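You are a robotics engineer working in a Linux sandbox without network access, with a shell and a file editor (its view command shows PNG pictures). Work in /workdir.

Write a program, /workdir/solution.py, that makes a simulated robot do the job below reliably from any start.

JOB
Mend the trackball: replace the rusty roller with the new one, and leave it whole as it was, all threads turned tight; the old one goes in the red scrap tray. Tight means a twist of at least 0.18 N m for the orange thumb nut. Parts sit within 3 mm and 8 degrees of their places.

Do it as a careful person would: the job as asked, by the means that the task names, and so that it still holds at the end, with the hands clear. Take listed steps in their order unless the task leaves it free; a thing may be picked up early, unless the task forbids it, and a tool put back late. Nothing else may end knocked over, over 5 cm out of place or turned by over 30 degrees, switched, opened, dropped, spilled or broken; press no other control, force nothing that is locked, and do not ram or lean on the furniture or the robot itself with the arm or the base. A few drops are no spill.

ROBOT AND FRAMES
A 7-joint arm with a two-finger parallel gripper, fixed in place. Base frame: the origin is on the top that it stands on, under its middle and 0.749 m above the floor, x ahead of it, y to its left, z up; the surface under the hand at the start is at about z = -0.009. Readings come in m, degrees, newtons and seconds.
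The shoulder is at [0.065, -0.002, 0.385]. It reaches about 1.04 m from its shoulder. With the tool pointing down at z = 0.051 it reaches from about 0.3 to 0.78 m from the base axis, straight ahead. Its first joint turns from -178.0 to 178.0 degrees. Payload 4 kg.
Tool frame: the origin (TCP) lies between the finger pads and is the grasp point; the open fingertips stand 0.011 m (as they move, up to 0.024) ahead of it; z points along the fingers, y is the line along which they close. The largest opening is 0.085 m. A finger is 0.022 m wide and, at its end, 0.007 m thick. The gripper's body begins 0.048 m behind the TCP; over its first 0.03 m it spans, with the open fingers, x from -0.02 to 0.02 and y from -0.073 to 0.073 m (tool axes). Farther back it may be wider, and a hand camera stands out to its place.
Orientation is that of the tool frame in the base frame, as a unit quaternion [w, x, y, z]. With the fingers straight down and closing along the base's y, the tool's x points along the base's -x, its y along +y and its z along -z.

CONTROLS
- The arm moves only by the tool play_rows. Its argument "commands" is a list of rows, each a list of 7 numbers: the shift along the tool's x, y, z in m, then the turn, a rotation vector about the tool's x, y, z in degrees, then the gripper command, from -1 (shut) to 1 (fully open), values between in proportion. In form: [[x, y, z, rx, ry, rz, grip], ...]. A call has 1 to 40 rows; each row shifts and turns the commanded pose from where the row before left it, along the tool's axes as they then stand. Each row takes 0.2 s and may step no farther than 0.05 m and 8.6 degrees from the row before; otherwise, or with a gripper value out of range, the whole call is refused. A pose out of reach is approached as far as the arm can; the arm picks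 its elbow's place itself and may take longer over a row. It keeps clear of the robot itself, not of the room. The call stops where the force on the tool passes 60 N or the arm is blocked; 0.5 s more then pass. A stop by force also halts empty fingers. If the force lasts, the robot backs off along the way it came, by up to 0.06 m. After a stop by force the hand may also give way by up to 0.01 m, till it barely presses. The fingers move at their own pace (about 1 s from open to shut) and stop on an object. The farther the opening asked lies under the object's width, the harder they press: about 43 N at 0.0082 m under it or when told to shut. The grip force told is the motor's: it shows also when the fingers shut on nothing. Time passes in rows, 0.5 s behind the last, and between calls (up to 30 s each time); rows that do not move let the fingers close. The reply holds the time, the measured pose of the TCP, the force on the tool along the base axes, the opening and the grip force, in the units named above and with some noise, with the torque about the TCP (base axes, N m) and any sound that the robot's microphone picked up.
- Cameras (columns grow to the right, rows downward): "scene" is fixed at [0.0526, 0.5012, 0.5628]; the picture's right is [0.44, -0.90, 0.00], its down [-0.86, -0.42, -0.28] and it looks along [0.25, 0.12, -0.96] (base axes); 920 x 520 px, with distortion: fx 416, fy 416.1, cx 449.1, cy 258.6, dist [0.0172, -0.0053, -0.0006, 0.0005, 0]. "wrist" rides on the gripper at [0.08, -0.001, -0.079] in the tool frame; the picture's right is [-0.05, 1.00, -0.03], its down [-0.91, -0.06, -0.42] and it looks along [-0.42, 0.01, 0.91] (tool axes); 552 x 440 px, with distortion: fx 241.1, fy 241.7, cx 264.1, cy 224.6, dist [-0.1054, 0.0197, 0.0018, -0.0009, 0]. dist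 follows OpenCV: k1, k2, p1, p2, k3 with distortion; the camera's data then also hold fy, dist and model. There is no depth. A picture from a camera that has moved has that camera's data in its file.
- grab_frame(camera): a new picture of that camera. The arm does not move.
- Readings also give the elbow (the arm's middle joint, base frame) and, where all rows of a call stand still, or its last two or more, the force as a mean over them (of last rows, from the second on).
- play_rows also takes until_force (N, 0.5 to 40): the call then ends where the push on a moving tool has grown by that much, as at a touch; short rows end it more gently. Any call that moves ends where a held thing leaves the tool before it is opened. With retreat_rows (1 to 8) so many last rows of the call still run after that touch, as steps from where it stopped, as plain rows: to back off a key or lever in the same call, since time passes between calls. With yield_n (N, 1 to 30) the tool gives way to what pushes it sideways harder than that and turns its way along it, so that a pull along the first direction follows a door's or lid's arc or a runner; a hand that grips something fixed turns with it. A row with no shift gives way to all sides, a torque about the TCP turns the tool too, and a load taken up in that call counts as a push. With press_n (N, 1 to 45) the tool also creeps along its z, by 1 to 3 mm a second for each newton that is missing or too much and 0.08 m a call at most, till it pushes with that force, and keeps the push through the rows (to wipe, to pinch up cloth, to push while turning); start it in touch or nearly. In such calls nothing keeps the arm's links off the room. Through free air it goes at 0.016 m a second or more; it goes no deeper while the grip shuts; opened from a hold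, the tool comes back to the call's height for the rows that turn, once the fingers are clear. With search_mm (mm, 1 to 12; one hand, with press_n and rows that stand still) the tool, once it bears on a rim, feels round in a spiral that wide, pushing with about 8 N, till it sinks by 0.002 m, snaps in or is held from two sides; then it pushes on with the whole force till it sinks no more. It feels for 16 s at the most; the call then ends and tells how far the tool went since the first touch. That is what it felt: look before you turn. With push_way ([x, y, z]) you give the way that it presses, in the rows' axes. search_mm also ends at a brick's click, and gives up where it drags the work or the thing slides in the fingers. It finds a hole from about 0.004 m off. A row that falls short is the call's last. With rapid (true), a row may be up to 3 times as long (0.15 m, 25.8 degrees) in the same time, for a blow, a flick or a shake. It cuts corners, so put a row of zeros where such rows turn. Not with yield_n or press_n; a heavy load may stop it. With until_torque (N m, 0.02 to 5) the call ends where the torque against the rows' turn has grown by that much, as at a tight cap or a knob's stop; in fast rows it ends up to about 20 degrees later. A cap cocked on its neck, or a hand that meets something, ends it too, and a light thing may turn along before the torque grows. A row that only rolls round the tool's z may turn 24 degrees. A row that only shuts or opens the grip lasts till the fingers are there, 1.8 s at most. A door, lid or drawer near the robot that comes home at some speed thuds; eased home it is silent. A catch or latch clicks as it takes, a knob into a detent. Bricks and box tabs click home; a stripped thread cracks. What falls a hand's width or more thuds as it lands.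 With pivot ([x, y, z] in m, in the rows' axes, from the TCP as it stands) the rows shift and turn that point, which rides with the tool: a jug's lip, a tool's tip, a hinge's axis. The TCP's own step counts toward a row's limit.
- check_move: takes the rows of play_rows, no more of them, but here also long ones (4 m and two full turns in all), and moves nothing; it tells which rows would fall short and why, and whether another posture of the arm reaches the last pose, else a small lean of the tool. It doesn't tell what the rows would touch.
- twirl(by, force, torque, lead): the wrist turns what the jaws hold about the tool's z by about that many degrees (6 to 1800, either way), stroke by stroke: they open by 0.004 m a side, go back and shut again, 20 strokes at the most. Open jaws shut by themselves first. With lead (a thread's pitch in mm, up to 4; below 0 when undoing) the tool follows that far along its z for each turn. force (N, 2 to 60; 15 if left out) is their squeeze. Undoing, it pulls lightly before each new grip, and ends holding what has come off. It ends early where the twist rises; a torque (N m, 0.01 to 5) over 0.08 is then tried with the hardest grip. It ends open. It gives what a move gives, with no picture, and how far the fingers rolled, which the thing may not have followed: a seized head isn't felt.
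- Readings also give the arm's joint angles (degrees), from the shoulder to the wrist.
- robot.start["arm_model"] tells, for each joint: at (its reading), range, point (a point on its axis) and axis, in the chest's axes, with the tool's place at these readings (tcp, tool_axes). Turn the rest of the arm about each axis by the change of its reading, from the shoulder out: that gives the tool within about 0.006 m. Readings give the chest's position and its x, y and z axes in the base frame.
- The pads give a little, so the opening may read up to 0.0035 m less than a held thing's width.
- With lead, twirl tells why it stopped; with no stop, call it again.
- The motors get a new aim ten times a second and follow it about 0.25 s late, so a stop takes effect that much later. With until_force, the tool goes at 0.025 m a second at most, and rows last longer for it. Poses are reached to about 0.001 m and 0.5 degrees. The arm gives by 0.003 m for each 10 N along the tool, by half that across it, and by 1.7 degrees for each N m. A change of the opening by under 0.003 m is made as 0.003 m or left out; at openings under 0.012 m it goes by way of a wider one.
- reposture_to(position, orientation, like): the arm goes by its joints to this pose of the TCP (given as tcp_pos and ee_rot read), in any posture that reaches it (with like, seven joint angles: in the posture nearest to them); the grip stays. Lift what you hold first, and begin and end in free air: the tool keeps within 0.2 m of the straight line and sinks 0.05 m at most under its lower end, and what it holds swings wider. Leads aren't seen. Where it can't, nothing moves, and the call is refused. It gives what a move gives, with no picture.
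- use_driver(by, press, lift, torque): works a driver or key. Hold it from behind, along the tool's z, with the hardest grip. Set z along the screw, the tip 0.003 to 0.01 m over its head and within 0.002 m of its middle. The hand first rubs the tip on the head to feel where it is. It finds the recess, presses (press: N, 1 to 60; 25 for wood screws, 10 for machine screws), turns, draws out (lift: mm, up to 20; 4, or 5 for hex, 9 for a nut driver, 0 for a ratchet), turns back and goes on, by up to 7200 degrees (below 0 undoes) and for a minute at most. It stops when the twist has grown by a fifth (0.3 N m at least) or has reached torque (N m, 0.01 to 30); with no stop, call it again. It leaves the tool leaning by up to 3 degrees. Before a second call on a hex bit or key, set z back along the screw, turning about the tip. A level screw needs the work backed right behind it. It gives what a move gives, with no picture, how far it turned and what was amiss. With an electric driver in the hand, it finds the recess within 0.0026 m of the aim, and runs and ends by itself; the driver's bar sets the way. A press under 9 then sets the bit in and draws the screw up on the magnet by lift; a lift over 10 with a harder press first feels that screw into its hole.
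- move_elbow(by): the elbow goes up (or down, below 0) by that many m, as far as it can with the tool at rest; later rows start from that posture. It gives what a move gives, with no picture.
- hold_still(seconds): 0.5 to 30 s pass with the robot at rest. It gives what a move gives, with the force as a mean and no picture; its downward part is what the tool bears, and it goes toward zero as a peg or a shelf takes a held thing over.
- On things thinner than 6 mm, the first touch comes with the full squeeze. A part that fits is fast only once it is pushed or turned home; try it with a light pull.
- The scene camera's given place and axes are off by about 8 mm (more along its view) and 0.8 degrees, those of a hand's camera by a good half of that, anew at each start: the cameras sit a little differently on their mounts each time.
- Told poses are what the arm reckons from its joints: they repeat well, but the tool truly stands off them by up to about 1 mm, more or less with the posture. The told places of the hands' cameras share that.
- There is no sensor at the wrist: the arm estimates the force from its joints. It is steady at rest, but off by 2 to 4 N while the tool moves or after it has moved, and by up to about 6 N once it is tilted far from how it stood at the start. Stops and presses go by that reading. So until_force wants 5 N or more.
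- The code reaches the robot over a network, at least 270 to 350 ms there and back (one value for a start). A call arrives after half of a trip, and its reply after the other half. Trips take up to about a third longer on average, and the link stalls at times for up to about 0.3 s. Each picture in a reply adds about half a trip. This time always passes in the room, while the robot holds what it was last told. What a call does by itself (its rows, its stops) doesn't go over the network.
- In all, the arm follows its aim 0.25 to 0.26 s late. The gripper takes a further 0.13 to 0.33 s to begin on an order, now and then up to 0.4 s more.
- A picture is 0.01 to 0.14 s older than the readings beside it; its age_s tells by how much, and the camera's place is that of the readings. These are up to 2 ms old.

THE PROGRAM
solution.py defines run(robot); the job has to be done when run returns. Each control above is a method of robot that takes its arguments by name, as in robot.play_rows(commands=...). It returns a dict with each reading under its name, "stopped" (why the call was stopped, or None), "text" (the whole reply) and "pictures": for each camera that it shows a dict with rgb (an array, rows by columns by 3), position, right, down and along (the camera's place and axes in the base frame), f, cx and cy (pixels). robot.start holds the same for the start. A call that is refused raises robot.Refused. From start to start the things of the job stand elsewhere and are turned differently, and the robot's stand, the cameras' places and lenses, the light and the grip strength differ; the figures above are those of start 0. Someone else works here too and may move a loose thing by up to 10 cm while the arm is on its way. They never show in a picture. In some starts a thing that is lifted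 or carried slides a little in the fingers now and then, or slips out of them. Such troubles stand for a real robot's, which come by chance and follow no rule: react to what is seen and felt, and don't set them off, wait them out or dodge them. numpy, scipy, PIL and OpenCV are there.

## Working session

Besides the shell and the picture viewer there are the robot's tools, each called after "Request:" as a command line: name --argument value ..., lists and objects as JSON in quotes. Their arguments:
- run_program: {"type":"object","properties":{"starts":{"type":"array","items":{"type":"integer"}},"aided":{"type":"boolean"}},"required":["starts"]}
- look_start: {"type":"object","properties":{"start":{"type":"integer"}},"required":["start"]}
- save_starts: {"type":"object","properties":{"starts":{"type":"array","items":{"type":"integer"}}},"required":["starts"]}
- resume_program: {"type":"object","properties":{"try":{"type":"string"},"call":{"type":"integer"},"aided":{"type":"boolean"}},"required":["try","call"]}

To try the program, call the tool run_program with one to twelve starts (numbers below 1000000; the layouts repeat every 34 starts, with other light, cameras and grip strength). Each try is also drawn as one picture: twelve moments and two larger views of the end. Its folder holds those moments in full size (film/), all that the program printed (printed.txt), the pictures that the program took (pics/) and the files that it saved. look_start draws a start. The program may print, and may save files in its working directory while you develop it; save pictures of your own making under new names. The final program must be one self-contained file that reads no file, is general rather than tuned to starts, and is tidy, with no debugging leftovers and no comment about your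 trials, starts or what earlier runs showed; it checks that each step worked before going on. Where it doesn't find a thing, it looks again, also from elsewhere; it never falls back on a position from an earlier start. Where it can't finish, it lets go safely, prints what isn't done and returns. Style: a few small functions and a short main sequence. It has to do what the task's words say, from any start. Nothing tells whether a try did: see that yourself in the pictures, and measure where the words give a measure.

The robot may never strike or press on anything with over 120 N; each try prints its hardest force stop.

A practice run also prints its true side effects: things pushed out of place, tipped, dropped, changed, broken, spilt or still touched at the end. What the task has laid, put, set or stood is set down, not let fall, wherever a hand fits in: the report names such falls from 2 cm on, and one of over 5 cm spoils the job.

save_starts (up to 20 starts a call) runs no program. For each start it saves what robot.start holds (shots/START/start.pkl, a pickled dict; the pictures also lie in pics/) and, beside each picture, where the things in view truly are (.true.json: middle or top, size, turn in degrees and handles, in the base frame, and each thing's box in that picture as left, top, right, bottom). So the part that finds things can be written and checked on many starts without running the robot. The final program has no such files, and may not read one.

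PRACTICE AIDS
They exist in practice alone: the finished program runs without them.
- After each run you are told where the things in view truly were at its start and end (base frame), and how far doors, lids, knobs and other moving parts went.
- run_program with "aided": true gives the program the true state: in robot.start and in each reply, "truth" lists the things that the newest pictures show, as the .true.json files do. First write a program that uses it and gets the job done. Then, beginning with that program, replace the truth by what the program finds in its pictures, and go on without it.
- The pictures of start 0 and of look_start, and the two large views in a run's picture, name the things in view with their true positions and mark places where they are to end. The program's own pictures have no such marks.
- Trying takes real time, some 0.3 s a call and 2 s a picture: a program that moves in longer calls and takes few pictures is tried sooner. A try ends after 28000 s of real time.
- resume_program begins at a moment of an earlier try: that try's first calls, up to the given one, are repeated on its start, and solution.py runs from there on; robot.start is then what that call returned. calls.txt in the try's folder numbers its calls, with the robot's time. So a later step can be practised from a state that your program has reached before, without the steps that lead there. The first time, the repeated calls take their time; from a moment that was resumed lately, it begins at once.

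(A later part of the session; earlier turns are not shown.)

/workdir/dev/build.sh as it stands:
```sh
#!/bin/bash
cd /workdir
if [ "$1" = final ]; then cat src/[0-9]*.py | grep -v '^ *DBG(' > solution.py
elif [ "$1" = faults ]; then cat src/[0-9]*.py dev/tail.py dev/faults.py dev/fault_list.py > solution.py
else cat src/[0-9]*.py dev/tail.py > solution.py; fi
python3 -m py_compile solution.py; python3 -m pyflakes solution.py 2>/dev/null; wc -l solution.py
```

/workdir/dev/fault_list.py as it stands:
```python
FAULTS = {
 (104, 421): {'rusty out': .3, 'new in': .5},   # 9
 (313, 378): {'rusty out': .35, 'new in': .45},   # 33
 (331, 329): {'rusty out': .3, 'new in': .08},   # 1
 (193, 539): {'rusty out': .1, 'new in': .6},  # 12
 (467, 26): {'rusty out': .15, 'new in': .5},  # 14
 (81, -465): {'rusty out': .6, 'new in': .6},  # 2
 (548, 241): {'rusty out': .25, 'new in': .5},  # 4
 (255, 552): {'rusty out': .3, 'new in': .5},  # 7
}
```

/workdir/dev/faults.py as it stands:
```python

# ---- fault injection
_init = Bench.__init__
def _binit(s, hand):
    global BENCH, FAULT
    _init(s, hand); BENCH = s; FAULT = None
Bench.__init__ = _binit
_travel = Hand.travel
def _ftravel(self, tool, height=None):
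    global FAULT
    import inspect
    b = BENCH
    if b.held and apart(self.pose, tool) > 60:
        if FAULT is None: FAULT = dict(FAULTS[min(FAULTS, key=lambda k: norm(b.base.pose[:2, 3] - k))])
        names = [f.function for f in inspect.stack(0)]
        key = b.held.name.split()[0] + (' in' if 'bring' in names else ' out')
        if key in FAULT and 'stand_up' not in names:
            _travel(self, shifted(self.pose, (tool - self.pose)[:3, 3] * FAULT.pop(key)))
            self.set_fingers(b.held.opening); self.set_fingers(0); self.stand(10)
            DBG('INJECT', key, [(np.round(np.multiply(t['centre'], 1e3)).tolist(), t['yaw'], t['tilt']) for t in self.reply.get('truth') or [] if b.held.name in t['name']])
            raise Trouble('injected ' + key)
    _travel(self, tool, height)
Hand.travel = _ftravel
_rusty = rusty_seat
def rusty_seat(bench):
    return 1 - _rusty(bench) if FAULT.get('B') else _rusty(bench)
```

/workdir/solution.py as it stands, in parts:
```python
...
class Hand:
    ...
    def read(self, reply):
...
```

Request:
run_program --starts '[3081,3085,3086,3088,3084]' --aided true

```text
start 3081: the program ran to its end; ended at 1788 s after 476 calls; force stops 0; side effects: the hand isn't clear of tb sensor; picture: runs/061_start3081/film.png
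truly, at the start (base frame, m): trackball base middle [0.34, 0.289, 0.028], turned 64.0 degrees; new roller middle [0.222, 0.085, 0.011], turned 23.0 degrees; red ball middle [0.34, 0.289, 0.044], turned 64.0 degrees; trackball cover middle [0.34, 0.289, 0.058], turned 64.0 degrees; orange thumb nut middle [0.315, 0.238, 0.059], turned 64.0 degrees; orange thumb nut middle [0.365, 0.34, 0.059], turned 64.0 degrees; scrap top [0.673, 0.427, -0.004], turned 22.0 degrees; trackball leaflet middle [0.261, 0.537, 0.124], turned 32.0 degrees; spares tray middle [0.203, 0.119, 0.002], turned 23.0 degrees
truly, at the end (base frame, m): trackball base middle [0.338, 0.29, 0.028], turned 65.0 degrees; new roller middle [0.222, 0.085, 0.011], turned 23.0 degrees; steel roller middle [0.322, 0.266, 0.023], turned 155.0 degrees; idler roller middle [0.328, 0.317, 0.023], turned 20.0 degrees; red ball middle [0.537, 0.284, 0.019], turned 46.0 degrees; trackball cover middle [0.538, 0.284, 0.001], turned 60.0 degrees; optical sensor middle [0.44, 0.194, 0.008], turned -150.0 degrees; optical sensor middle [0.294, 0.28, 0.029], turned 155.0 degrees; orange thumb nut middle [0.434, 0.403, -0.001], turned 160.0 degrees; orange thumb nut middle [0.502, 0.431, -0.001], turned -179.0 degrees; rusty roller middle [0.366, 0.282, 0.023], turned 65.0 degrees; scrap top [0.673, 0.427, -0.004], turned 22.0 degrees; spares tray middle [0.203, 0.119, 0.002], turned 23.0 degrees; red scrap tray middle [0.673, 0.427, 0.006], turned 22.0 degrees; trackball leaflet middle [0.261, 0.537, 0.124], turned 32.0 degrees
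nut 1 true/seen None/180 90/90 0/0 retries 0 then held at [0]
nut 2 true/seen 0/0 retries 0 then held at [1]
nut 3 true/seen 180/180 90/90 0/0 retries 0 then held at [0]
nut 4 true/seen 0/0 0/0 retries 1 then held at []
sor 1 true/seen 90/90 90/90 0/0 retries 0 then held at [1]
sor 2 true/seen 90/90 0/0 retries 0 then held at []
CRASH SystemError('enough') [('run', 1648), ('run', 1619), ('swap_roller', 1598), ('attempt', 1716)]
calls 476 real 3020 cpu 626

start 3085: the program ran to its end; ended at 1866 s after 490 calls; force stops 0; side effects: the hand isn't clear of tb sensor; picture: runs/061_start3085/film.png
truly, at the start (base frame, m): trackball base middle [0.294, 0.417, 0.033], turned 82.0 degrees; new roller middle [0.278, 0.139, 0.015], turned 61.0 degrees; red ball middle [0.294, 0.417, 0.048], turned 82.0 degrees; trackball cover middle [0.294, 0.417, 0.062], turned 82.0 degrees; orange thumb nut middle [0.287, 0.361, 0.064], turned 82.0 degrees; orange thumb nut middle [0.302, 0.473, 0.064], turned 82.0 degrees; scrap top [0.282, 0.732, 0.0], turned 107.0 degrees; trackball leaflet middle [-0.047, 0.459, 0.129], turned 85.0 degrees; red scrap tray middle [0.282, 0.732, 0.01], turned 107.0 degrees; spares tray middle [0.242, 0.155, 0.007], turned 61.0 degrees
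truly, at the end (base frame, m): trackball base middle [0.294, 0.416, 0.033], turned 83.0 degrees; new roller middle [0.278, 0.139, 0.015], turned 61.0 degrees; steel roller middle [0.286, 0.388, 0.027], turned 173.0 degrees; idler roller middle [0.276, 0.438, 0.027], turned 38.0 degrees; red ball middle [0.169, 0.582, 0.024], turned 91.0 degrees; trackball cover middle [0.17, 0.582, 0.006], turned -120.0 degrees; optical sensor middle [0.164, 0.413, 0.012], turned 75.0 degrees; optical sensor middle [0.255, 0.392, 0.034], turned 173.0 degrees; orange thumb nut middle [0.322, 0.273, 0.003], turned 73.0 degrees; orange thumb nut middle [0.332, 0.553, 0.003], turned -163.0 degrees; rusty roller middle [0.322, 0.416, 0.027], turned 83.0 degrees; scrap top [0.282, 0.732, 0.0], turned 107.0 degrees; trackball leaflet middle [-0.047, 0.459, 0.129], turned 85.0 degrees; spares tray middle [0.242, 0.155, 0.007], turned 61.0 degrees; red scrap tray middle [0.282, 0.732, 0.01], turned 107.0 degrees; red lead plug middle [-0.086, 0.693, 0.002], turned 85.0 degrees
nut 1 true/seen None/180 90/90 0/0 retries 0 then held at [0]
nut 2 true/seen 0/0 retries 0 then held at [0]
nut 3 true/seen 90/90 0/0 retries 0 then held at [0]
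nut 4 true/seen 180/180 90/90 0/0 retries 0 then held at []
sor 1 true/seen 90/90 90/90 90/90 0/0 retries 1 then held at [0]
sor 2 true/seen 90/86 0/0 retries 0 then held at []
CRASH SystemError('enough') [('run', 1648), ('run', 1619), ('swap_roller', 1598), ('attempt', 1716)]
calls 490 real 3053 cpu 629

start 3086: the program ran to its end; ended at 2039 s after 538 calls; force stops 0; side effects: the hand isn't clear of tb sensor; picture: runs/061_start3086/film.png
truly, at the start (base frame, m): trackball base middle [0.205, -0.508, 0.031], turned 134.0 degrees; new roller middle [0.191, -0.81, 0.014], turned 97.0 degrees; red ball middle [0.205, -0.508, 0.048], turned 134.0 degrees; trackball cover middle [0.205, -0.508, 0.062], turned 134.0 degrees; orange thumb nut middle [0.246, -0.551, 0.064], turned 134.0 degrees; orange thumb nut middle [0.165, -0.466, 0.064], turned 134.0 degrees; scrap top [0.199, -0.24, -0.002], turned 84.0 degrees; trackball leaflet middle [-0.134, -0.529, 0.126], turned 90.0 degrees; red scrap tray middle [0.199, -0.24, 0.008], turned 84.0 degrees; spares tray middle [0.152, -0.819, 0.005], turned 97.0 degrees
truly, at the end (base frame, m): trackball base middle [0.204, -0.504, 0.031], turned 133.0 degrees; new roller middle [0.191, -0.81, 0.014], turned 97.0 degrees; steel roller middle [0.221, -0.528, 0.026], turned -137.0 degrees; idler roller middle [0.174, -0.502, 0.026], turned 88.0 degrees; red ball middle [0.084, -0.625, 0.022], turned 120.0 degrees; trackball cover middle [0.084, -0.625, 0.004], turned 135.0 degrees; optical sensor middle [0.156, -0.359, 0.01], turned -75.0 degrees; optical sensor middle [0.197, -0.55, 0.033], turned -137.0 degrees; orange thumb nut middle [0.277, -0.38, 0.001], turned -28.0 degrees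; orange thumb nut middle [0.105, -0.408, 0.001], turned -86.0 degrees; rusty roller middle [0.223, -0.481, 0.026], turned 133.0 degrees; scrap top [0.199, -0.24, -0.002], turned 84.0 degrees; red scrap tray middle [0.199, -0.24, 0.008], turned 84.0 degrees; trackball leaflet middle [-0.131, -0.532, 0.126], turned 90.0 degrees; red lead plug middle [-0.195, -0.259, 0.0], turned 95.0 degrees; orange lead plug middle [-0.195, -0.237, 0.0], turned 90.0 degrees
nut 1 true/seen 0/0 retries 0 then held at [0]
nut 2 true/seen 180/180 90/90 90/90 0/0 retries 0 then held at [1]
nut 3 true/seen 0/0 retries 0 then held at [0]
nut 4 true/seen None/180 90/90 90/90 0/0 retries 0 then held at []
sor 1 true/seen 90/90 0/0 retries 0 then held at [1]
sor 2 true/seen 90/90 90/90 90/90 90/90 0/0 retries 1 then held at []
CRASH SystemError('enough') [('run', 1648), ('run', 1619), ('swap_roller', 1598), ('attempt', 1716)]
calls 538 real 3289 cpu 720

start 3088: the program ran to its end; ended at 2145 s after 557 calls; force stops 0; side effects: the hand isn't clear of tb sensor; picture: runs/061_start3088/film.png
truly, at the start (base frame, m): trackball base middle [0.565, 0.252, 0.04], turned -156.0 degrees; new roller middle [0.807, 0.319, 0.021], turned 171.0 degrees; red ball middle [0.565, 0.252, 0.057], turned -156.0 degrees; trackball cover middle [0.565, 0.252, 0.073], turned -156.0 degrees; orange thumb nut middle [0.623, 0.278, 0.074], turned -156.0 degrees; orange thumb nut middle [0.508, 0.226, 0.074], turned -156.0 degrees; scrap top [0.184, 0.199, 0.003], turned -141.0 degrees; red scrap tray middle [0.184, 0.199, 0.013], turned -141.0 degrees
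truly, at the end (base frame, m): trackball base middle [0.567, 0.252, 0.04], turned -156.0 degrees; new roller middle [0.807, 0.319, 0.021], turned 171.0 degrees; steel roller middle [0.597, 0.261, 0.034], turned -66.0 degrees; idler roller middle [0.555, 0.222, 0.034], turned 159.0 degrees; red ball middle [0.391, 0.13, 0.03], turned -165.0 degrees; trackball cover middle [0.391, 0.13, 0.01], turned 120.0 degrees; optical sensor middle [0.617, 0.123, 0.017], turned -165.0 degrees; optical sensor middle [0.611, 0.229, 0.041], turned -66.0 degrees; orange thumb nut middle [0.677, 0.147, 0.007], turned 68.0 degrees; orange thumb nut middle [0.392, 0.288, 0.007], turned 75.0 degrees; rusty roller middle [0.55, 0.279, 0.034], turned -156.0 degrees; scrap top [0.184, 0.199, 0.003], turned -141.0 degrees; trackball leaflet middle [0.533, -0.098, 0.132], turned -173.0 degrees; spares tray middle [0.805, 0.275, 0.011], turned 171.0 degrees; red scrap tray middle [0.184, 0.199, 0.013], turned -141.0 degrees; red lead plug middle [0.289, -0.186, 0.005], turned -156.0 degrees
nut 1 true/seen 180/180 90/90 0/0 retries 0 then held at [0]
nut 2 true/seen 0/0 retries 0 then held at [0]
nut 3 true/seen 90/90 90/90 0/0 retries 0 then held at [0]
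nut 4 true/seen 180/180 90/90 0/0 retries 2 then held at []
sor 1 true/seen 90/90 90/90 0/0 retries 0 then held at [0]
sor 2 true/seen 90/87 90/90 90/87 0/0 retries 0 then held at []
CRASH SystemError('enough') [('run', 1648), ('run', 1619), ('swap_roller', 1598), ('attempt', 1716)]
calls 557 real 3386 cpu 810

start 3084: the program ran to its end; ended at 1972 s after 515 calls; force stops 0; side effects: the hand isn't clear of tb sensor; picture: runs/061_start3084/film.png
truly, at the start (base frame, m): trackball base middle [0.262, 0.486, 0.031], turned 84.0 degrees; new roller middle [0.2, 0.192, 0.013], turned 86.0 degrees; red ball middle [0.262, 0.486, 0.047], turned 84.0 degrees; trackball cover middle [0.262, 0.486, 0.061], turned 84.0 degrees; orange thumb nut middle [0.256, 0.428, 0.063], turned 84.0 degrees; orange thumb nut middle [0.268, 0.544, 0.063], turned 84.0 degrees; scrap top [0.247, 0.704, -0.003], turned 79.0 degrees; trackball leaflet middle [-0.076, 0.512, 0.126], turned 78.0 degrees; spares tray middle [0.16, 0.191, 0.004], turned 86.0 degrees; red scrap tray middle [0.247, 0.704, 0.006], turned 79.0 degrees
truly, at the end (base frame, m): trackball base middle [0.265, 0.485, 0.031], turned 85.0 degrees; new roller middle [0.2, 0.192, 0.013], turned 86.0 degrees; steel roller middle [0.259, 0.456, 0.025], turned 175.0 degrees; idler roller middle [0.246, 0.507, 0.025], turned 40.0 degrees; red ball middle [0.092, 0.367, 0.022], turned 105.0 degrees; trackball cover middle [0.092, 0.367, 0.003], turned -90.0 degrees; optical sensor middle [0.148, 0.591, 0.01], turned -105.0 degrees; optical sensor middle [0.227, 0.46, 0.032], turned 175.0 degrees; orange thumb nut middle [0.272, 0.342, 0.001], turned -53.0 degrees; orange thumb nut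 middle [0.133, 0.52, 0.001], turned 61.0 degrees; rusty roller middle [0.295, 0.486, 0.025], turned 85.0 degrees; scrap top [0.247, 0.704, -0.003], turned 79.0 degrees; red scrap tray middle [0.247, 0.704, 0.006], turned 79.0 degrees; trackball leaflet middle [-0.076, 0.512, 0.126], turned 78.0 degrees; spares tray middle [0.16, 0.191, 0.004], turned 86.0 degrees
nut 1 true/seen 0/0 retries 0 then held at [1]
nut 2 true/seen None/180 90/90 90/90 0/0 retries 0 then held at [1]
nut 3 true/seen 90/90 90/90 0/0 retries 0 then held at [1]
nut 4 true/seen 0/0 retries 0 then held at []
sor 1 true/seen 180/180 180/180 90/90 90/90 0/0 retries 0 then held at [0]
sor 2 true/seen 90/83 0/0 retries 0 then held at []
CRASH SystemError('enough') [('run', 1648), ('run', 1619), ('swap_roller', 1598), ('attempt', 1716)]
calls 515 real 3205 cpu 654
```

```bash
cd /workdir && rm -rf dev/src_061 && cp -r src dev/src_061 && dev/build.sh final && awk 'length>100' solution.py; grep -n 'DBG\|truth\|open(\|imwrite\|pickle' solution.py; python3 - <<'EOF'
import re,ast
s=open('/workdir/solution.py').read()
t=ast.parse(s)
names=set()
for n in ast.walk(t):
    if isinstance(n,(ast.FunctionDef,ast.ClassDef)): names.add(n.name)
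    if isinstance(n,ast.Name) and isinstance(n.ctx,ast.Store): names.add(n.id)
    if isinstance(n,ast.alias): names.add(n.asname or n.name)
    if isinstance(n,ast.arg): names.add(n.arg)
print([n for n in names if len(re.findall(r'\b'+n+r'\b',s))<2])
EOF
cp solution.py dev/final_062.py
```

```text
1602 solution.py
[]
```

Request:
run_program --starts '[4080,4081,4083,4086,4089,4092,4095,4098,4101,4104,4107,4110]'

```text
start 4080: the program ran to its end; ended at 1471 s after 600 calls; force stops 0; side effects: none; picture: runs/062_start4080/film.png
truly, at the start (base frame, m): trackball base middle [0.123, 0.592, 0.03], turned 120.0 degrees; new roller middle [0.247, 0.204, 0.012], turned 89.0 degrees; red ball middle [0.123, 0.593, 0.047], turned 120.0 degrees; trackball cover middle [0.123, 0.592, 0.062], turned 120.0 degrees; optical sensor middle [0.105, 0.547, 0.031], turned -150.0 degrees; orange thumb nut middle [0.154, 0.54, 0.064], turned 120.0 degrees; orange thumb nut middle [0.092, 0.645, 0.064], turned 120.0 degrees; scrap top [0.125, 0.804, -0.005], turned 117.0 degrees; trackball leaflet middle [-0.131, 0.516, 0.123], turned 91.0 degrees; yellow t-shirt middle [-0.307, 0.115, 0.03], its own corners (two of the hem, then the upper outer ends) [[-0.232, 0.108, -0.004], [-0.312, 0.094, -0.004], [-0.325, 0.221, -0.004], [-0.251, 0.035, -0.004]], the middle of its top edge [-0.4, 0.175, -0.004], 18% lying open; shirt basket middle [-0.302, 0.124, 0.026], turned 91.0 degrees
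truly, at the end (base frame, m): trackball base middle [0.12, 0.587, 0.03], turned 119.0 degrees; new roller middle [0.145, 0.606, 0.024], turned 119.0 degrees; steel roller middle [0.132, 0.558, 0.024], turned -151.0 degrees; red ball middle [0.12, 0.587, 0.047], turned 131.0 degrees; trackball cover middle [0.122, 0.586, 0.062], turned 119.0 degrees; orange thumb nut middle [0.15, 0.533, 0.064], turned -160.0 degrees; orange thumb nut middle [0.091, 0.64, 0.064], turned -171.0 degrees; rusty roller middle [0.129, 0.799, 0.005], turned 26.0 degrees; scrap top [0.127, 0.797, -0.005], turned 117.0 degrees; trackball leaflet middle [-0.131, 0.516, 0.123], turned 91.0 degrees; red scrap tray middle [0.127, 0.797, 0.005], turned 117.0 degrees; spares tray middle [0.204, 0.2, 0.002], turned 89.0 degrees; red lead plug middle [-0.168, 0.773, -0.003], turned 129.0 degrees
screw_on, try 1: the fingers missed the thumb nut

start 4081: the program ran to its end; ended at 1471 s after 630 calls; force stops 0; side effects: none; picture: runs/062_start4081/film.png
truly, at the start (base frame, m): trackball base middle [0.331, 0.329, 0.031], turned 129.0 degrees; new roller middle [0.251, 0.146, 0.014], turned 82.0 degrees; red ball middle [0.331, 0.329, 0.048], turned 129.0 degrees; trackball cover middle [0.331, 0.329, 0.062], turned 129.0 degrees; orange thumb nut middle [0.368, 0.284, 0.063], turned 129.0 degrees; orange thumb nut middle [0.295, 0.373, 0.063], turned 129.0 degrees; scrap top [0.382, 0.697, -0.002], turned 54.0 degrees; trackball leaflet middle [-0.012, 0.487, 0.127], turned 75.0 degrees; spares tray middle [0.211, 0.147, 0.005], turned 82.0 degrees
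truly, at the end (base frame, m): trackball base middle [0.331, 0.33, 0.031], turned 129.0 degrees; new roller middle [0.351, 0.352, 0.026], turned 129.0 degrees; steel roller middle [0.346, 0.304, 0.026], turned -141.0 degrees; red ball middle [0.331, 0.33, 0.048], turned 128.0 degrees; trackball cover middle [0.332, 0.33, 0.062], turned 129.0 degrees; orange thumb nut middle [0.367, 0.285, 0.063], turned -143.0 degrees; orange thumb nut middle [0.295, 0.375, 0.063], turned -164.0 degrees; rusty roller middle [0.391, 0.675, 0.008], turned 27.0 degrees; scrap top [0.383, 0.695, -0.002], turned 54.0 degrees; spares tray middle [0.211, 0.147, 0.005], turned 82.0 degrees; trackball leaflet middle [-0.012, 0.487, 0.127], turned 75.0 degrees; red scrap tray middle [0.383, 0.695, 0.009], turned 54.0 degrees

start 4083: the program ran to its end; ended at 1396 s after 599 calls; force stops 0; side effects: none; picture: runs/062_start4083/film.png
truly, at the start (base frame, m): trackball base middle [0.306, 0.47, 0.032], turned 107.0 degrees; new roller middle [0.234, 0.148, 0.015], turned 67.0 degrees; red ball middle [0.306, 0.47, 0.048], turned 107.0 degrees; trackball cover middle [0.306, 0.47, 0.062], turned 107.0 degrees; orange thumb nut middle [0.323, 0.416, 0.063], turned 107.0 degrees; orange thumb nut middle [0.29, 0.523, 0.063], turned 107.0 degrees; scrap top [0.312, 0.681, 0.0], turned 58.0 degrees; spares tray middle [0.197, 0.16, 0.007], turned 67.0 degrees
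truly, at the end (base frame, m): trackball base middle [0.307, 0.472, 0.032], turned 107.0 degrees; new roller middle [0.333, 0.484, 0.027], turned 107.0 degrees; steel roller middle [0.312, 0.444, 0.027], turned -163.0 degrees; red ball middle [0.307, 0.472, 0.048], turned 107.0 degrees; trackball cover middle [0.308, 0.472, 0.062], turned 107.0 degrees; orange thumb nut middle [0.324, 0.419, 0.063], turned 40.0 degrees; orange thumb nut middle [0.291, 0.525, 0.063], turned 46.0 degrees; rusty roller middle [0.322, 0.658, 0.01], turned 58.0 degrees; scrap top [0.312, 0.681, 0.0], turned 58.0 degrees; red scrap tray middle [0.312, 0.681, 0.01], turned 58.0 degrees; spares tray middle [0.197, 0.16, 0.007], turned 67.0 degrees; trackball leaflet middle [-0.017, 0.502, 0.129], turned 76.0 degrees

start 4086: the program ran to its end; ended at 1425 s after 604 calls; force stops 0; side effects: none; picture: runs/062_start4086/film.png
truly, at the start (base frame, m): trackball base middle [0.156, -0.571, 0.031], turned 117.0 degrees; new roller middle [0.176, -0.756, 0.013], turned 107.0 degrees; red ball middle [0.156, -0.571, 0.048], turned 117.0 degrees; trackball cover middle [0.156, -0.571, 0.062], turned 117.0 degrees; orange thumb nut middle [0.183, -0.623, 0.064], turned 117.0 degrees; orange thumb nut middle [0.129, -0.518, 0.064], turned 117.0 degrees; scrap top [0.026, -0.262, -0.003], turned 104.0 degrees
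truly, at the end (base frame, m): trackball base middle [0.16, -0.56, 0.031], turned 114.0 degrees; red ball middle [0.16, -0.56, 0.048], turned 110.0 degrees; trackball cover middle [0.161, -0.561, 0.062], turned 114.0 degrees; orange thumb nut middle [0.184, -0.615, 0.064], turned 47.0 degrees; orange thumb nut middle [0.137, -0.506, 0.064], turned 43.0 degrees; spares tray middle [0.139, -0.772, 0.004], turned 107.0 degrees; trackball leaflet middle [-0.195, -0.599, 0.125], turned 104.0 degrees; red scrap tray middle [0.026, -0.262, 0.007], turned 104.0 degrees
plug_in, try 1: the sensor does not go into its place

start 4089: the program ran to its end; ended at 1491 s after 650 calls; force stops 0; side effects: none; picture: runs/062_start4089/film.png
truly, at the start (base frame, m): trackball base middle [0.104, 0.421, 0.029], turned 135.0 degrees; new roller middle [0.216, 0.197, 0.012], turned 96.0 degrees; red ball middle [0.104, 0.421, 0.046], turned 135.0 degrees; trackball cover middle [0.104, 0.421, 0.06], turned 135.0 degrees; orange thumb nut middle [0.146, 0.379, 0.062], turned 135.0 degrees; orange thumb nut middle [0.063, 0.462, 0.062], turned 135.0 degrees; scrap top [0.106, 0.775, -0.004], turned 93.0 degrees; trackball leaflet middle [-0.162, 0.473, 0.124], turned 91.0 degrees; red lead plug middle [-0.251, 0.719, -0.003], turned 111.0 degrees
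truly, at the end (base frame, m): trackball base middle [0.104, 0.423, 0.029], turned 134.0 degrees; new roller middle [0.122, 0.447, 0.024], turned 134.0 degrees; steel roller middle [0.122, 0.398, 0.024], turned -136.0 degrees; red ball middle [0.104, 0.423, 0.046], turned 131.0 degrees; trackball cover middle [0.104, 0.423, 0.06], turned 135.0 degrees; orange thumb nut middle [0.145, 0.381, 0.062], turned -122.0 degrees; orange thumb nut middle [0.063, 0.465, 0.062], turned 118.0 degrees; rusty roller middle [0.127, 0.759, 0.006], turned 36.0 degrees; scrap top [0.107, 0.774, -0.004], turned 93.0 degrees; spares tray middle [0.176, 0.189, 0.003], turned 96.0 degrees; trackball leaflet middle [-0.162, 0.473, 0.124], turned 91.0 degrees; red scrap tray middle [0.107, 0.774, 0.006], turned 93.0 degrees

start 4092: the program ran to its end; ended at 1555 s after 639 calls; force stops 0; side effects: none; picture: runs/062_start4092/film.png
truly, at the start (base frame, m): trackball base middle [0.193, 0.539, 0.027], turned 73.0 degrees; new roller middle [0.249, 0.123, 0.011], turned 87.0 degrees; red ball middle [0.193, 0.539, 0.043], turned 73.0 degrees; trackball cover middle [0.193, 0.539, 0.056], turned 73.0 degrees; orange thumb nut middle [0.177, 0.487, 0.058], turned 73.0 degrees; orange thumb nut middle [0.209, 0.592, 0.058], turned 73.0 degrees; scrap top [0.327, 0.692, -0.004], turned 45.0 degrees; trackball leaflet middle [-0.034, 0.471, 0.125], turned 80.0 degrees; red scrap tray middle [0.327, 0.692, 0.005], turned 45.0 degrees; red lead plug middle [-0.023, 0.737, -0.002], turned 84.0 degrees; red lead plug middle [-0.086, 0.72, -0.002], turned 134.0 degrees; orange lead plug middle [-0.041, 0.769, -0.002], turned 80.0 degrees
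truly, at the end (base frame, m): trackball base middle [0.19, 0.549, 0.027], turned 64.0 degrees; red ball middle [0.19, 0.549, 0.043], turned 66.0 degrees; trackball cover middle [0.191, 0.549, 0.056], turned 65.0 degrees; orange thumb nut middle [0.167, 0.499, 0.058], turned 30.0 degrees; orange thumb nut middle [0.214, 0.598, 0.058], turned -65.0 degrees; rusty roller middle [0.333, 0.668, 0.005], turned 69.0 degrees; scrap top [0.325, 0.695, -0.004], turned 45.0 degrees; red scrap tray middle [0.325, 0.695, 0.005], turned 45.0 degrees; trackball leaflet middle [-0.034, 0.471, 0.125], turned 80.0 degrees; red lead plug middle [-0.023, 0.737, -0.002], turned 84.0 degrees; yellow lead plug middle [-0.021, 0.869, -0.002], turned 80.0 degrees; green lead plug middle [-0.017, 0.891, -0.002], turned 80.0 degrees; green lead plug middle [-0.01, 0.93, -0.002], turned 80.0 degrees; white lead plug middle [-0.005, 0.952, -0.002], turned 67.0 degrees
plug_in, try 1: the fingers missed the sensor

start 4095: the program ran to its end; ended at 1554 s after 733 calls; force stops 0; side effects: none; picture: runs/062_start4095/film.png
truly, at the start (base frame, m): trackball base middle [0.117, 0.609, 0.028], turned 143.0 degrees; new roller middle [0.206, 0.238, 0.011], turned 104.0 degrees; red ball middle [0.117, 0.609, 0.043], turned 143.0 degrees; trackball cover middle [0.117, 0.609, 0.056], turned 143.0 degrees; orange thumb nut middle [0.16, 0.576, 0.059], turned 110.0 degrees; orange thumb nut middle [0.074, 0.641, 0.059], turned 117.0 degrees; scrap top [0.013, 0.802, -0.003], turned 123.0 degrees; trackball leaflet middle [-0.19, 0.449, 0.126], turned 102.0 degrees; red lead plug middle [-0.305, 0.666, -0.001], turned 104.0 degrees; red lead plug middle [-0.315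, 0.705, -0.001], turned 104.0 degrees; orange lead plug middle [-0.32, 0.727, -0.001], turned 104.0 degrees
truly, at the end (base frame, m): trackball base middle [0.12, 0.606, 0.028], turned 140.0 degrees; steel roller middle [0.139, 0.586, 0.023], turned -130.0 degrees; red ball middle [0.12, 0.606, 0.043], turned 141.0 degrees; trackball cover middle [0.119, 0.607, 0.056], turned 140.0 degrees; orange thumb nut middle [0.161, 0.572, 0.058], turned 47.0 degrees; orange thumb nut middle [0.079, 0.641, 0.058], turned 44.0 degrees; rusty roller middle [0.04, 0.801, 0.006], turned 40.0 degrees; scrap top [0.015, 0.799, -0.003], turned 123.0 degrees; red scrap tray middle [0.015, 0.799, 0.007], turned 123.0 degrees; trackball leaflet middle [-0.19, 0.449, 0.126], turned 102.0 degrees; spares tray middle [0.171, 0.225, 0.003], turned 104.0 degrees

start 4098: the program ran to its end; ended at 1479 s after 688 calls; force stops 0; side effects: none; picture: runs/062_start4098/film.png
truly, at the start (base frame, m): trackball base middle [0.28, 0.518, 0.029], turned -102.0 degrees; new roller middle [0.472, 0.703, 0.012], turned -135.0 degrees; red ball middle [0.28, 0.518, 0.045], turned -102.0 degrees; trackball cover middle [0.28, 0.518, 0.059], turned -102.0 degrees; orange thumb nut middle [0.292, 0.574, 0.06], turned -102.0 degrees; orange thumb nut middle [0.267, 0.463, 0.06], turned -102.0 degrees; scrap top [0.084, 0.297, -0.004], turned -116.0 degrees; red scrap tray middle [0.084, 0.297, 0.007], turned -116.0 degrees
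truly, at the end (base frame, m): trackball base middle [0.282, 0.541, 0.029], turned -99.0 degrees; red ball middle [0.282, 0.541, 0.045], turned -99.0 degrees; trackball cover middle [0.282, 0.542, 0.059], turned -100.0 degrees; orange thumb nut middle [0.291, 0.597, 0.06], turned -113.0 degrees; orange thumb nut middle [0.273, 0.485, 0.06], turned -89.0 degrees; rusty roller middle [0.055, 0.288, 0.006], turned -86.0 degrees; scrap top [0.084, 0.297, -0.004], turned -116.0 degrees; spares tray middle [0.502, 0.678, 0.003], turned -135.0 degrees; trackball leaflet middle [0.472, 0.286, 0.125], turned -132.0 degrees; red scrap tray middle [0.084, 0.297, 0.007], turned -116.0 degrees
screw_on, try 1: the thumb nut does not go into its place

start 4101: the program ran to its end; ended at 1333 s after 595 calls; force stops 0; side effects: none; picture: runs/062_start4101/film.png
truly, at the start (base frame, m): trackball base middle [0.34, 0.289, 0.028], turned 64.0 degrees; new roller middle [0.222, 0.084, 0.011], turned 23.0 degrees; red ball middle [0.34, 0.289, 0.044], turned 64.0 degrees; trackball cover middle [0.34, 0.289, 0.058], turned 64.0 degrees; orange thumb nut middle [0.316, 0.238, 0.059], turned 64.0 degrees; orange thumb nut middle [0.365, 0.34, 0.059], turned 64.0 degrees; scrap top [0.674, 0.427, -0.004], turned 22.0 degrees; spares tray middle [0.203, 0.119, 0.002], turned 23.0 degrees
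truly, at the end (base frame, m): trackball base middle [0.341, 0.291, 0.028], turned 63.0 degrees; red ball middle [0.341, 0.291, 0.044], turned 65.0 degrees; trackball cover middle [0.342, 0.292, 0.058], turned 63.0 degrees; orange thumb nut middle [0.316, 0.241, 0.059], turned 19.0 degrees; orange thumb nut middle [0.367, 0.342, 0.059], turned 19.0 degrees; rusty roller middle [0.663, 0.421, 0.006], turned 45.0 degrees; scrap top [0.672, 0.429, -0.004], turned 22.0 degrees; trackball leaflet middle [0.261, 0.537, 0.124], turned 32.0 degrees; spares tray middle [0.203, 0.118, 0.002], turned 23.0 degrees; red scrap tray middle [0.672, 0.429, 0.006], turned 22.0 degrees

start 4104: the program ran to its end; ended at 1553 s after 660 calls; force stops 0; side effects: none; picture: runs/062_start4104/film.png
truly, at the start (base frame, m): trackball base middle [0.262, 0.486, 0.031], turned 84.0 degrees; new roller middle [0.2, 0.192, 0.013], turned 86.0 degrees; red ball middle [0.262, 0.486, 0.047], turned 84.0 degrees; trackball cover middle [0.262, 0.486, 0.061], turned 84.0 degrees; optical sensor middle [0.223, 0.461, 0.032], turned 174.0 degrees; orange thumb nut middle [0.256, 0.428, 0.063], turned 84.0 degrees; orange thumb nut middle [0.268, 0.544, 0.063], turned 84.0 degrees; scrap top [0.247, 0.704, -0.003], turned 79.0 degrees; trackball leaflet middle [-0.076, 0.512, 0.126], turned 78.0 degrees
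truly, at the end (base frame, m): trackball base middle [0.25, 0.462, 0.031], turned 80.0 degrees; red ball middle [0.25, 0.462, 0.047], turned 91.0 degrees; trackball cover middle [0.249, 0.461, 0.061], turned 80.0 degrees; orange thumb nut middle [0.24, 0.404, 0.063], turned 62.0 degrees; orange thumb nut middle [0.26, 0.519, 0.063], turned 142.0 degrees; rusty roller middle [0.223, 0.696, 0.007], turned 80.0 degrees; scrap top [0.247, 0.704, -0.003], turned 79.0 degrees; red scrap tray middle [0.247, 0.704, 0.006], turned 79.0 degrees; trackball leaflet middle [-0.076, 0.512, 0.126], turned 78.0 degrees; spares tray middle [0.16, 0.191, 0.004], turned 86.0 degrees; red lead plug middle [-0.074, 0.763, -0.001], turned 122.0 degrees
screw_on, try 1: the thumb nut does not go into its place

start 4107: the program ran to its end; ended at 1885 s after 787 calls; force stops 0; side effects: none; picture: runs/062_start4107/film.png
truly, at the start (base frame, m): trackball base middle [0.396, 0.461, 0.03], turned -137.0 degrees; new roller middle [0.491, 0.675, 0.014], turned -145.0 degrees; red ball middle [0.396, 0.461, 0.045], turned -137.0 degrees; trackball cover middle [0.396, 0.461, 0.059], turned -137.0 degrees; orange thumb nut middle [0.436, 0.498, 0.06], turned -137.0 degrees; orange thumb nut middle [0.356, 0.424, 0.06], turned -137.0 degrees; scrap top [0.103, 0.356, -0.001], turned -148.0 degrees; trackball leaflet middle [0.485, 0.239, 0.128], turned -145.0 degrees; red lead plug middle [0.385, 0.035, 0.001], turned -147.0 degrees; red lead plug middle [0.337, 0.019, 0.001], turned -163.0 degrees; red patch lead middle [0.405, -0.103, -0.003]; orange lead plug middle [0.281, 0.022, 0.001], turned -145.0 degrees
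truly, at the end (base frame, m): trackball base middle [0.394, 0.462, 0.03], turned -138.0 degrees; red ball middle [0.394, 0.462, 0.045], turned -153.0 degrees; trackball cover middle [0.394, 0.462, 0.059], turned -138.0 degrees; orange thumb nut middle [0.435, 0.498, 0.06], turned 149.0 degrees; orange thumb nut middle [0.353, 0.426, 0.06], turned 156.0 degrees; rusty roller middle [0.077, 0.366, 0.008], turned 92.0 degrees; scrap top [0.103, 0.356, -0.001], turned -148.0 degrees; spares tray middle [0.516, 0.647, 0.005], turned -145.0 degrees; trackball leaflet middle [0.485, 0.239, 0.128], turned -145.0 degrees; red scrap tray middle [0.103, 0.356, 0.008], turned -148.0 degrees
scrap, try 1: a move ended early (stopped in row 9: the held thing left the tool; the commanded pose is now the measured one)

start 4110: the program ran to its end; ended at 1621 s after 688 calls; force stops 0; side effects: none; picture: runs/062_start4110/film.png
truly, at the start (base frame, m): trackball base middle [0.044, -0.63, 0.038], turned 87.0 degrees; new roller middle [0.099, -0.83, 0.019], turned 79.0 degrees; red ball middle [0.044, -0.63, 0.055], turned 87.0 degrees; trackball cover middle [0.044, -0.63, 0.07], turned 87.0 degrees; orange thumb nut middle [0.04, -0.691, 0.071], turned 87.0 degrees; orange thumb nut middle [0.048, -0.568, 0.071], turned 87.0 degrees; scrap top [0.074, -0.255, 0.002], turned 94.0 degrees; trackball leaflet middle [-0.203, -0.517, 0.131], turned 84.0 degrees; red scrap tray middle [0.074, -0.255, 0.011], turned 94.0 degrees
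truly, at the end (base frame, m): trackball base middle [0.073, -0.661, 0.038], turned 25.0 degrees; red ball middle [0.073, -0.661, 0.055], turned 27.0 degrees; trackball cover middle [0.073, -0.66, 0.07], turned 25.0 degrees; orange thumb nut middle [0.017, -0.687, 0.071], turned 96.0 degrees; orange thumb nut middle [0.128, -0.634, 0.071], turned 90.0 degrees; rusty roller middle [0.074, -0.27, 0.012], turned 93.0 degrees; scrap top [0.074, -0.255, 0.002], turned 94.0 degrees; spares tray middle [0.05, -0.854, 0.01], turned 82.0 degrees; trackball leaflet middle [-0.203, -0.517, 0.131], turned 84.0 degrees
put_in, try 1: the fingers missed the cover
```

View /workdir/runs/062_start4110/film.png

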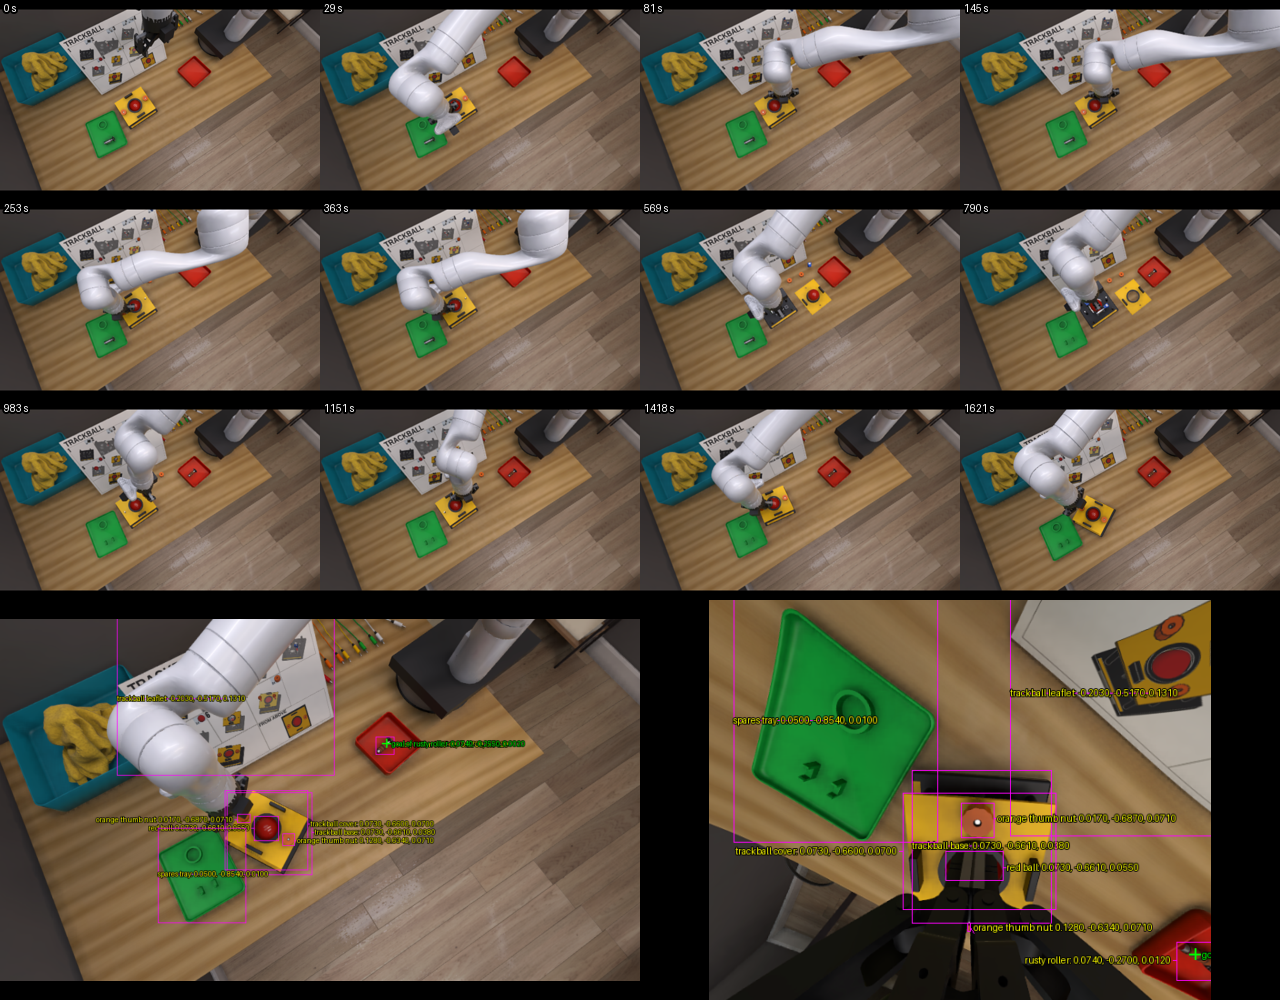

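```bash
cd /workdir && ls runs/062_start4110 runs/062_start4110/film && ls runs/062_start4110/pics | grep png | tr '\n' ' ' && head -c 1500 runs/062_start4110/calls.txt && cat dev/mont.py
```

```text
runs/062_start4110:
calls.txt
film
film.png
pics
printed.txt
solution.py

runs/062_start4110/film:
00_0s.png
01_29s.png
02_81s.png
03_145s.png
04_253s.png
05_363s.png
06_569s.png
07_790s.png
08_983s.png
09_1151s.png
10_1418s.png
11_1621s.png
000_scene.png 000_wrist.png 001_scene.png 003_wrist.png 006_wrist.png 009_wrist.png 012_wrist.png 014_wrist.png 024_wrist.png 029_wrist.png 082_wrist.png 093_wrist.png 139_wrist.png 149_wrist.png 157_wrist.png 166_wrist.png 169_wrist.png 177_wrist.png 179_wrist.png 188_wrist.png 191_wrist.png 193_wrist.png 196_wrist.png 198_wrist.png 200_wrist.png 209_wrist.png 219_wrist.png 226_wrist.png 228_wrist.png 236_wrist.png 239_wrist.png 249_wrist.png 251_wrist.png 268_wrist.png 275_wrist.png 278_wrist.png 295_wrist.png 302_wrist.png 304_wrist.png 319_wrist.png 328_wrist.png 331_wrist.png 333_wrist.png 342_wrist.png 352_wrist.png 361_wrist.png 363_wrist.png 377_wrist.png 384_wrist.png 387_wrist.png 555_wrist.png 565_wrist.png 572_wrist.png 574_wrist.png 741_wrist.png 743_wrist.png 1 0.2 s grab_frame
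2 5.0 s play_rows
3 5.4 s grab_frame
4 10.1 s play_rows
5 10.5 s grab_frame
6 13.4 s play_rows
7 13.7 s grab_frame
8 18.6 s play_rows
9 19.0 s grab_frame
10 23.4 s play_rows
11 23.8 s grab_frame
12 26.6 s play_rows
13 28.9 s play_rows
14 30.3 s play_rows
15 33.6 s play_rows
16 35.3 s play_rows
17 40.0 s play_rows
18 40.3 s grab_frame
19 44.1 s play_rows
20 49.6 s play_rows
21 49.9 s grab_frame
22 54.8 s play_rows
23 57.4 s play_rows
24 59.3 s play_rows
25 61.2 s play_rows
26 66.7 s play_rows
27 67.7 s play_rows
28 70.6 s play_rows
29 74.0 s play_rows
30 75.1 s play_rows
31 81.4 s play_rows
32 85.6 s play_rows
33 91.8 s play_rows
34 96.0 s play_rows
35 102.4 s play_rows
36 106.6 s play_rows
37 112.8 s play_rows
38 117.1 s play_rows
39 123.8 s play_rows
40 128.0 s play_rows
41 134.2 s play_rows
42 138.5 s play_rows
43 145.3 s play_rows
44 149.5 s play_rows
45 155.7 s play_rows
46 159.9 s play_rows
47 161.4 s play_rows
48 162.5 s play_rows
49 168.7 s play_rows
50 172.9 s play_rows
51 174.3 s play_rows
52 175.4 s play_rows
53 182.4 s play_rows
54 186.7 s play_rows
55 188.2 s play_rows
56 190.8 s play_rows
57 192.7 s play_rows
58 196.9 s play_rows
59 197.3 s grab_frame
60 202.5 s play_rows
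61 207.3 s play_rows
62 208.4 s play_rows
63 210.6 s play_rows
64 212.8 s play_rows
65 214.7 s play_rows
66 216.3 s play_rows
67 220.9 s play_rows
68 221.3 s grab_frame
69 226.2 s play_rows
70 228.8 s play_rows
71 230.7 s play_rows
72 232.5 s play_rows
73 236.9 s play_rows
74 import sys, cv2, numpy as np
# usage: mont.py out cols scale [crop x0,y0,x1,y1|-] files
out,cols,sc,crop=sys.argv[1],int(sys.argv[2]),float(sys.argv[3]),sys.argv[4]
ims=[]
for f in sys.argv[5:]:
    im=cv2.imread(f)
    if crop!='-':
        x0,y0,x1,y1=map(int,crop.split(',')); im=im[y0:y1,x0:x1]
    im=cv2.resize(im,None,fx=sc,fy=sc,interpolation=cv2.INTER_CUBIC if sc>1 else cv2.INTER_AREA)
    cv2.putText(im,'/'.join(f.split('/')[1:]).replace('pics/',''),(4,14),0,.45,(255,255,0),1); ims.append(im)
H=max(i.shape[0] for i in ims);W=max(i.shape[1] for i in ims)
ims=[cv2.copyMakeBorder(i,0,H-i.shape[0],0,W-i.shape[1],0) for i in ims]
while len(ims)%cols: ims.append(np.zeros_like(ims[0]))
cv2.imwrite(out,np.vstack([np.hstack(ims[i:i+cols]) for i in range(0,len(ims),cols)]))
```

```bash
cd /workdir && python3 dev/mont.py dev/end062.png 3 0.6 - runs/062_*/film/11_*.png && python3 dev/mont.py dev/endw062.png 4 0.75 - $(for r in runs/062_*; do ls $r/pics/*_wrist.png | tail -1; done) && for r in runs/062_*; do echo $r $(ls $r/pics | grep wrist.png | tail -14 | cut -c1-3); done
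```

```text
runs/062_start4080 323 337 345 347 474 484 493 495 497 505 514 523 525 654
runs/062_start4081 293 301 303 320 328 330 344 355 357 512 520 528 530 682
runs/062_start4083 287 296 298 313 320 322 336 344 346 497 505 514 516 652
runs/062_start4086 307 314 316 330 338 340 353 361 363 500 509 516 518 658
runs/062_start4089 293 302 304 319 327 329 351 359 361 514 522 530 532 704
runs/062_start4092 337 344 346 360 367 369 383 391 393 535 543 550 552 694
runs/062_start4095 277 285 287 304 312 314 330 340 342 586 594 601 603 787
runs/062_start4098 311 325 333 335 534 543 550 552 562 571 578 580 582 743
runs/062_start4101 293 300 302 319 327 329 345 352 354 490 498 506 509 647
runs/062_start4104 336 353 360 362 370 379 386 388 391 544 552 560 562 715
runs/062_start4107 386 394 396 412 420 422 438 447 449 635 643 652 654 844
runs/062_start4110 333 342 352 361 363 377 384 387 555 565 572 574 741 743
```

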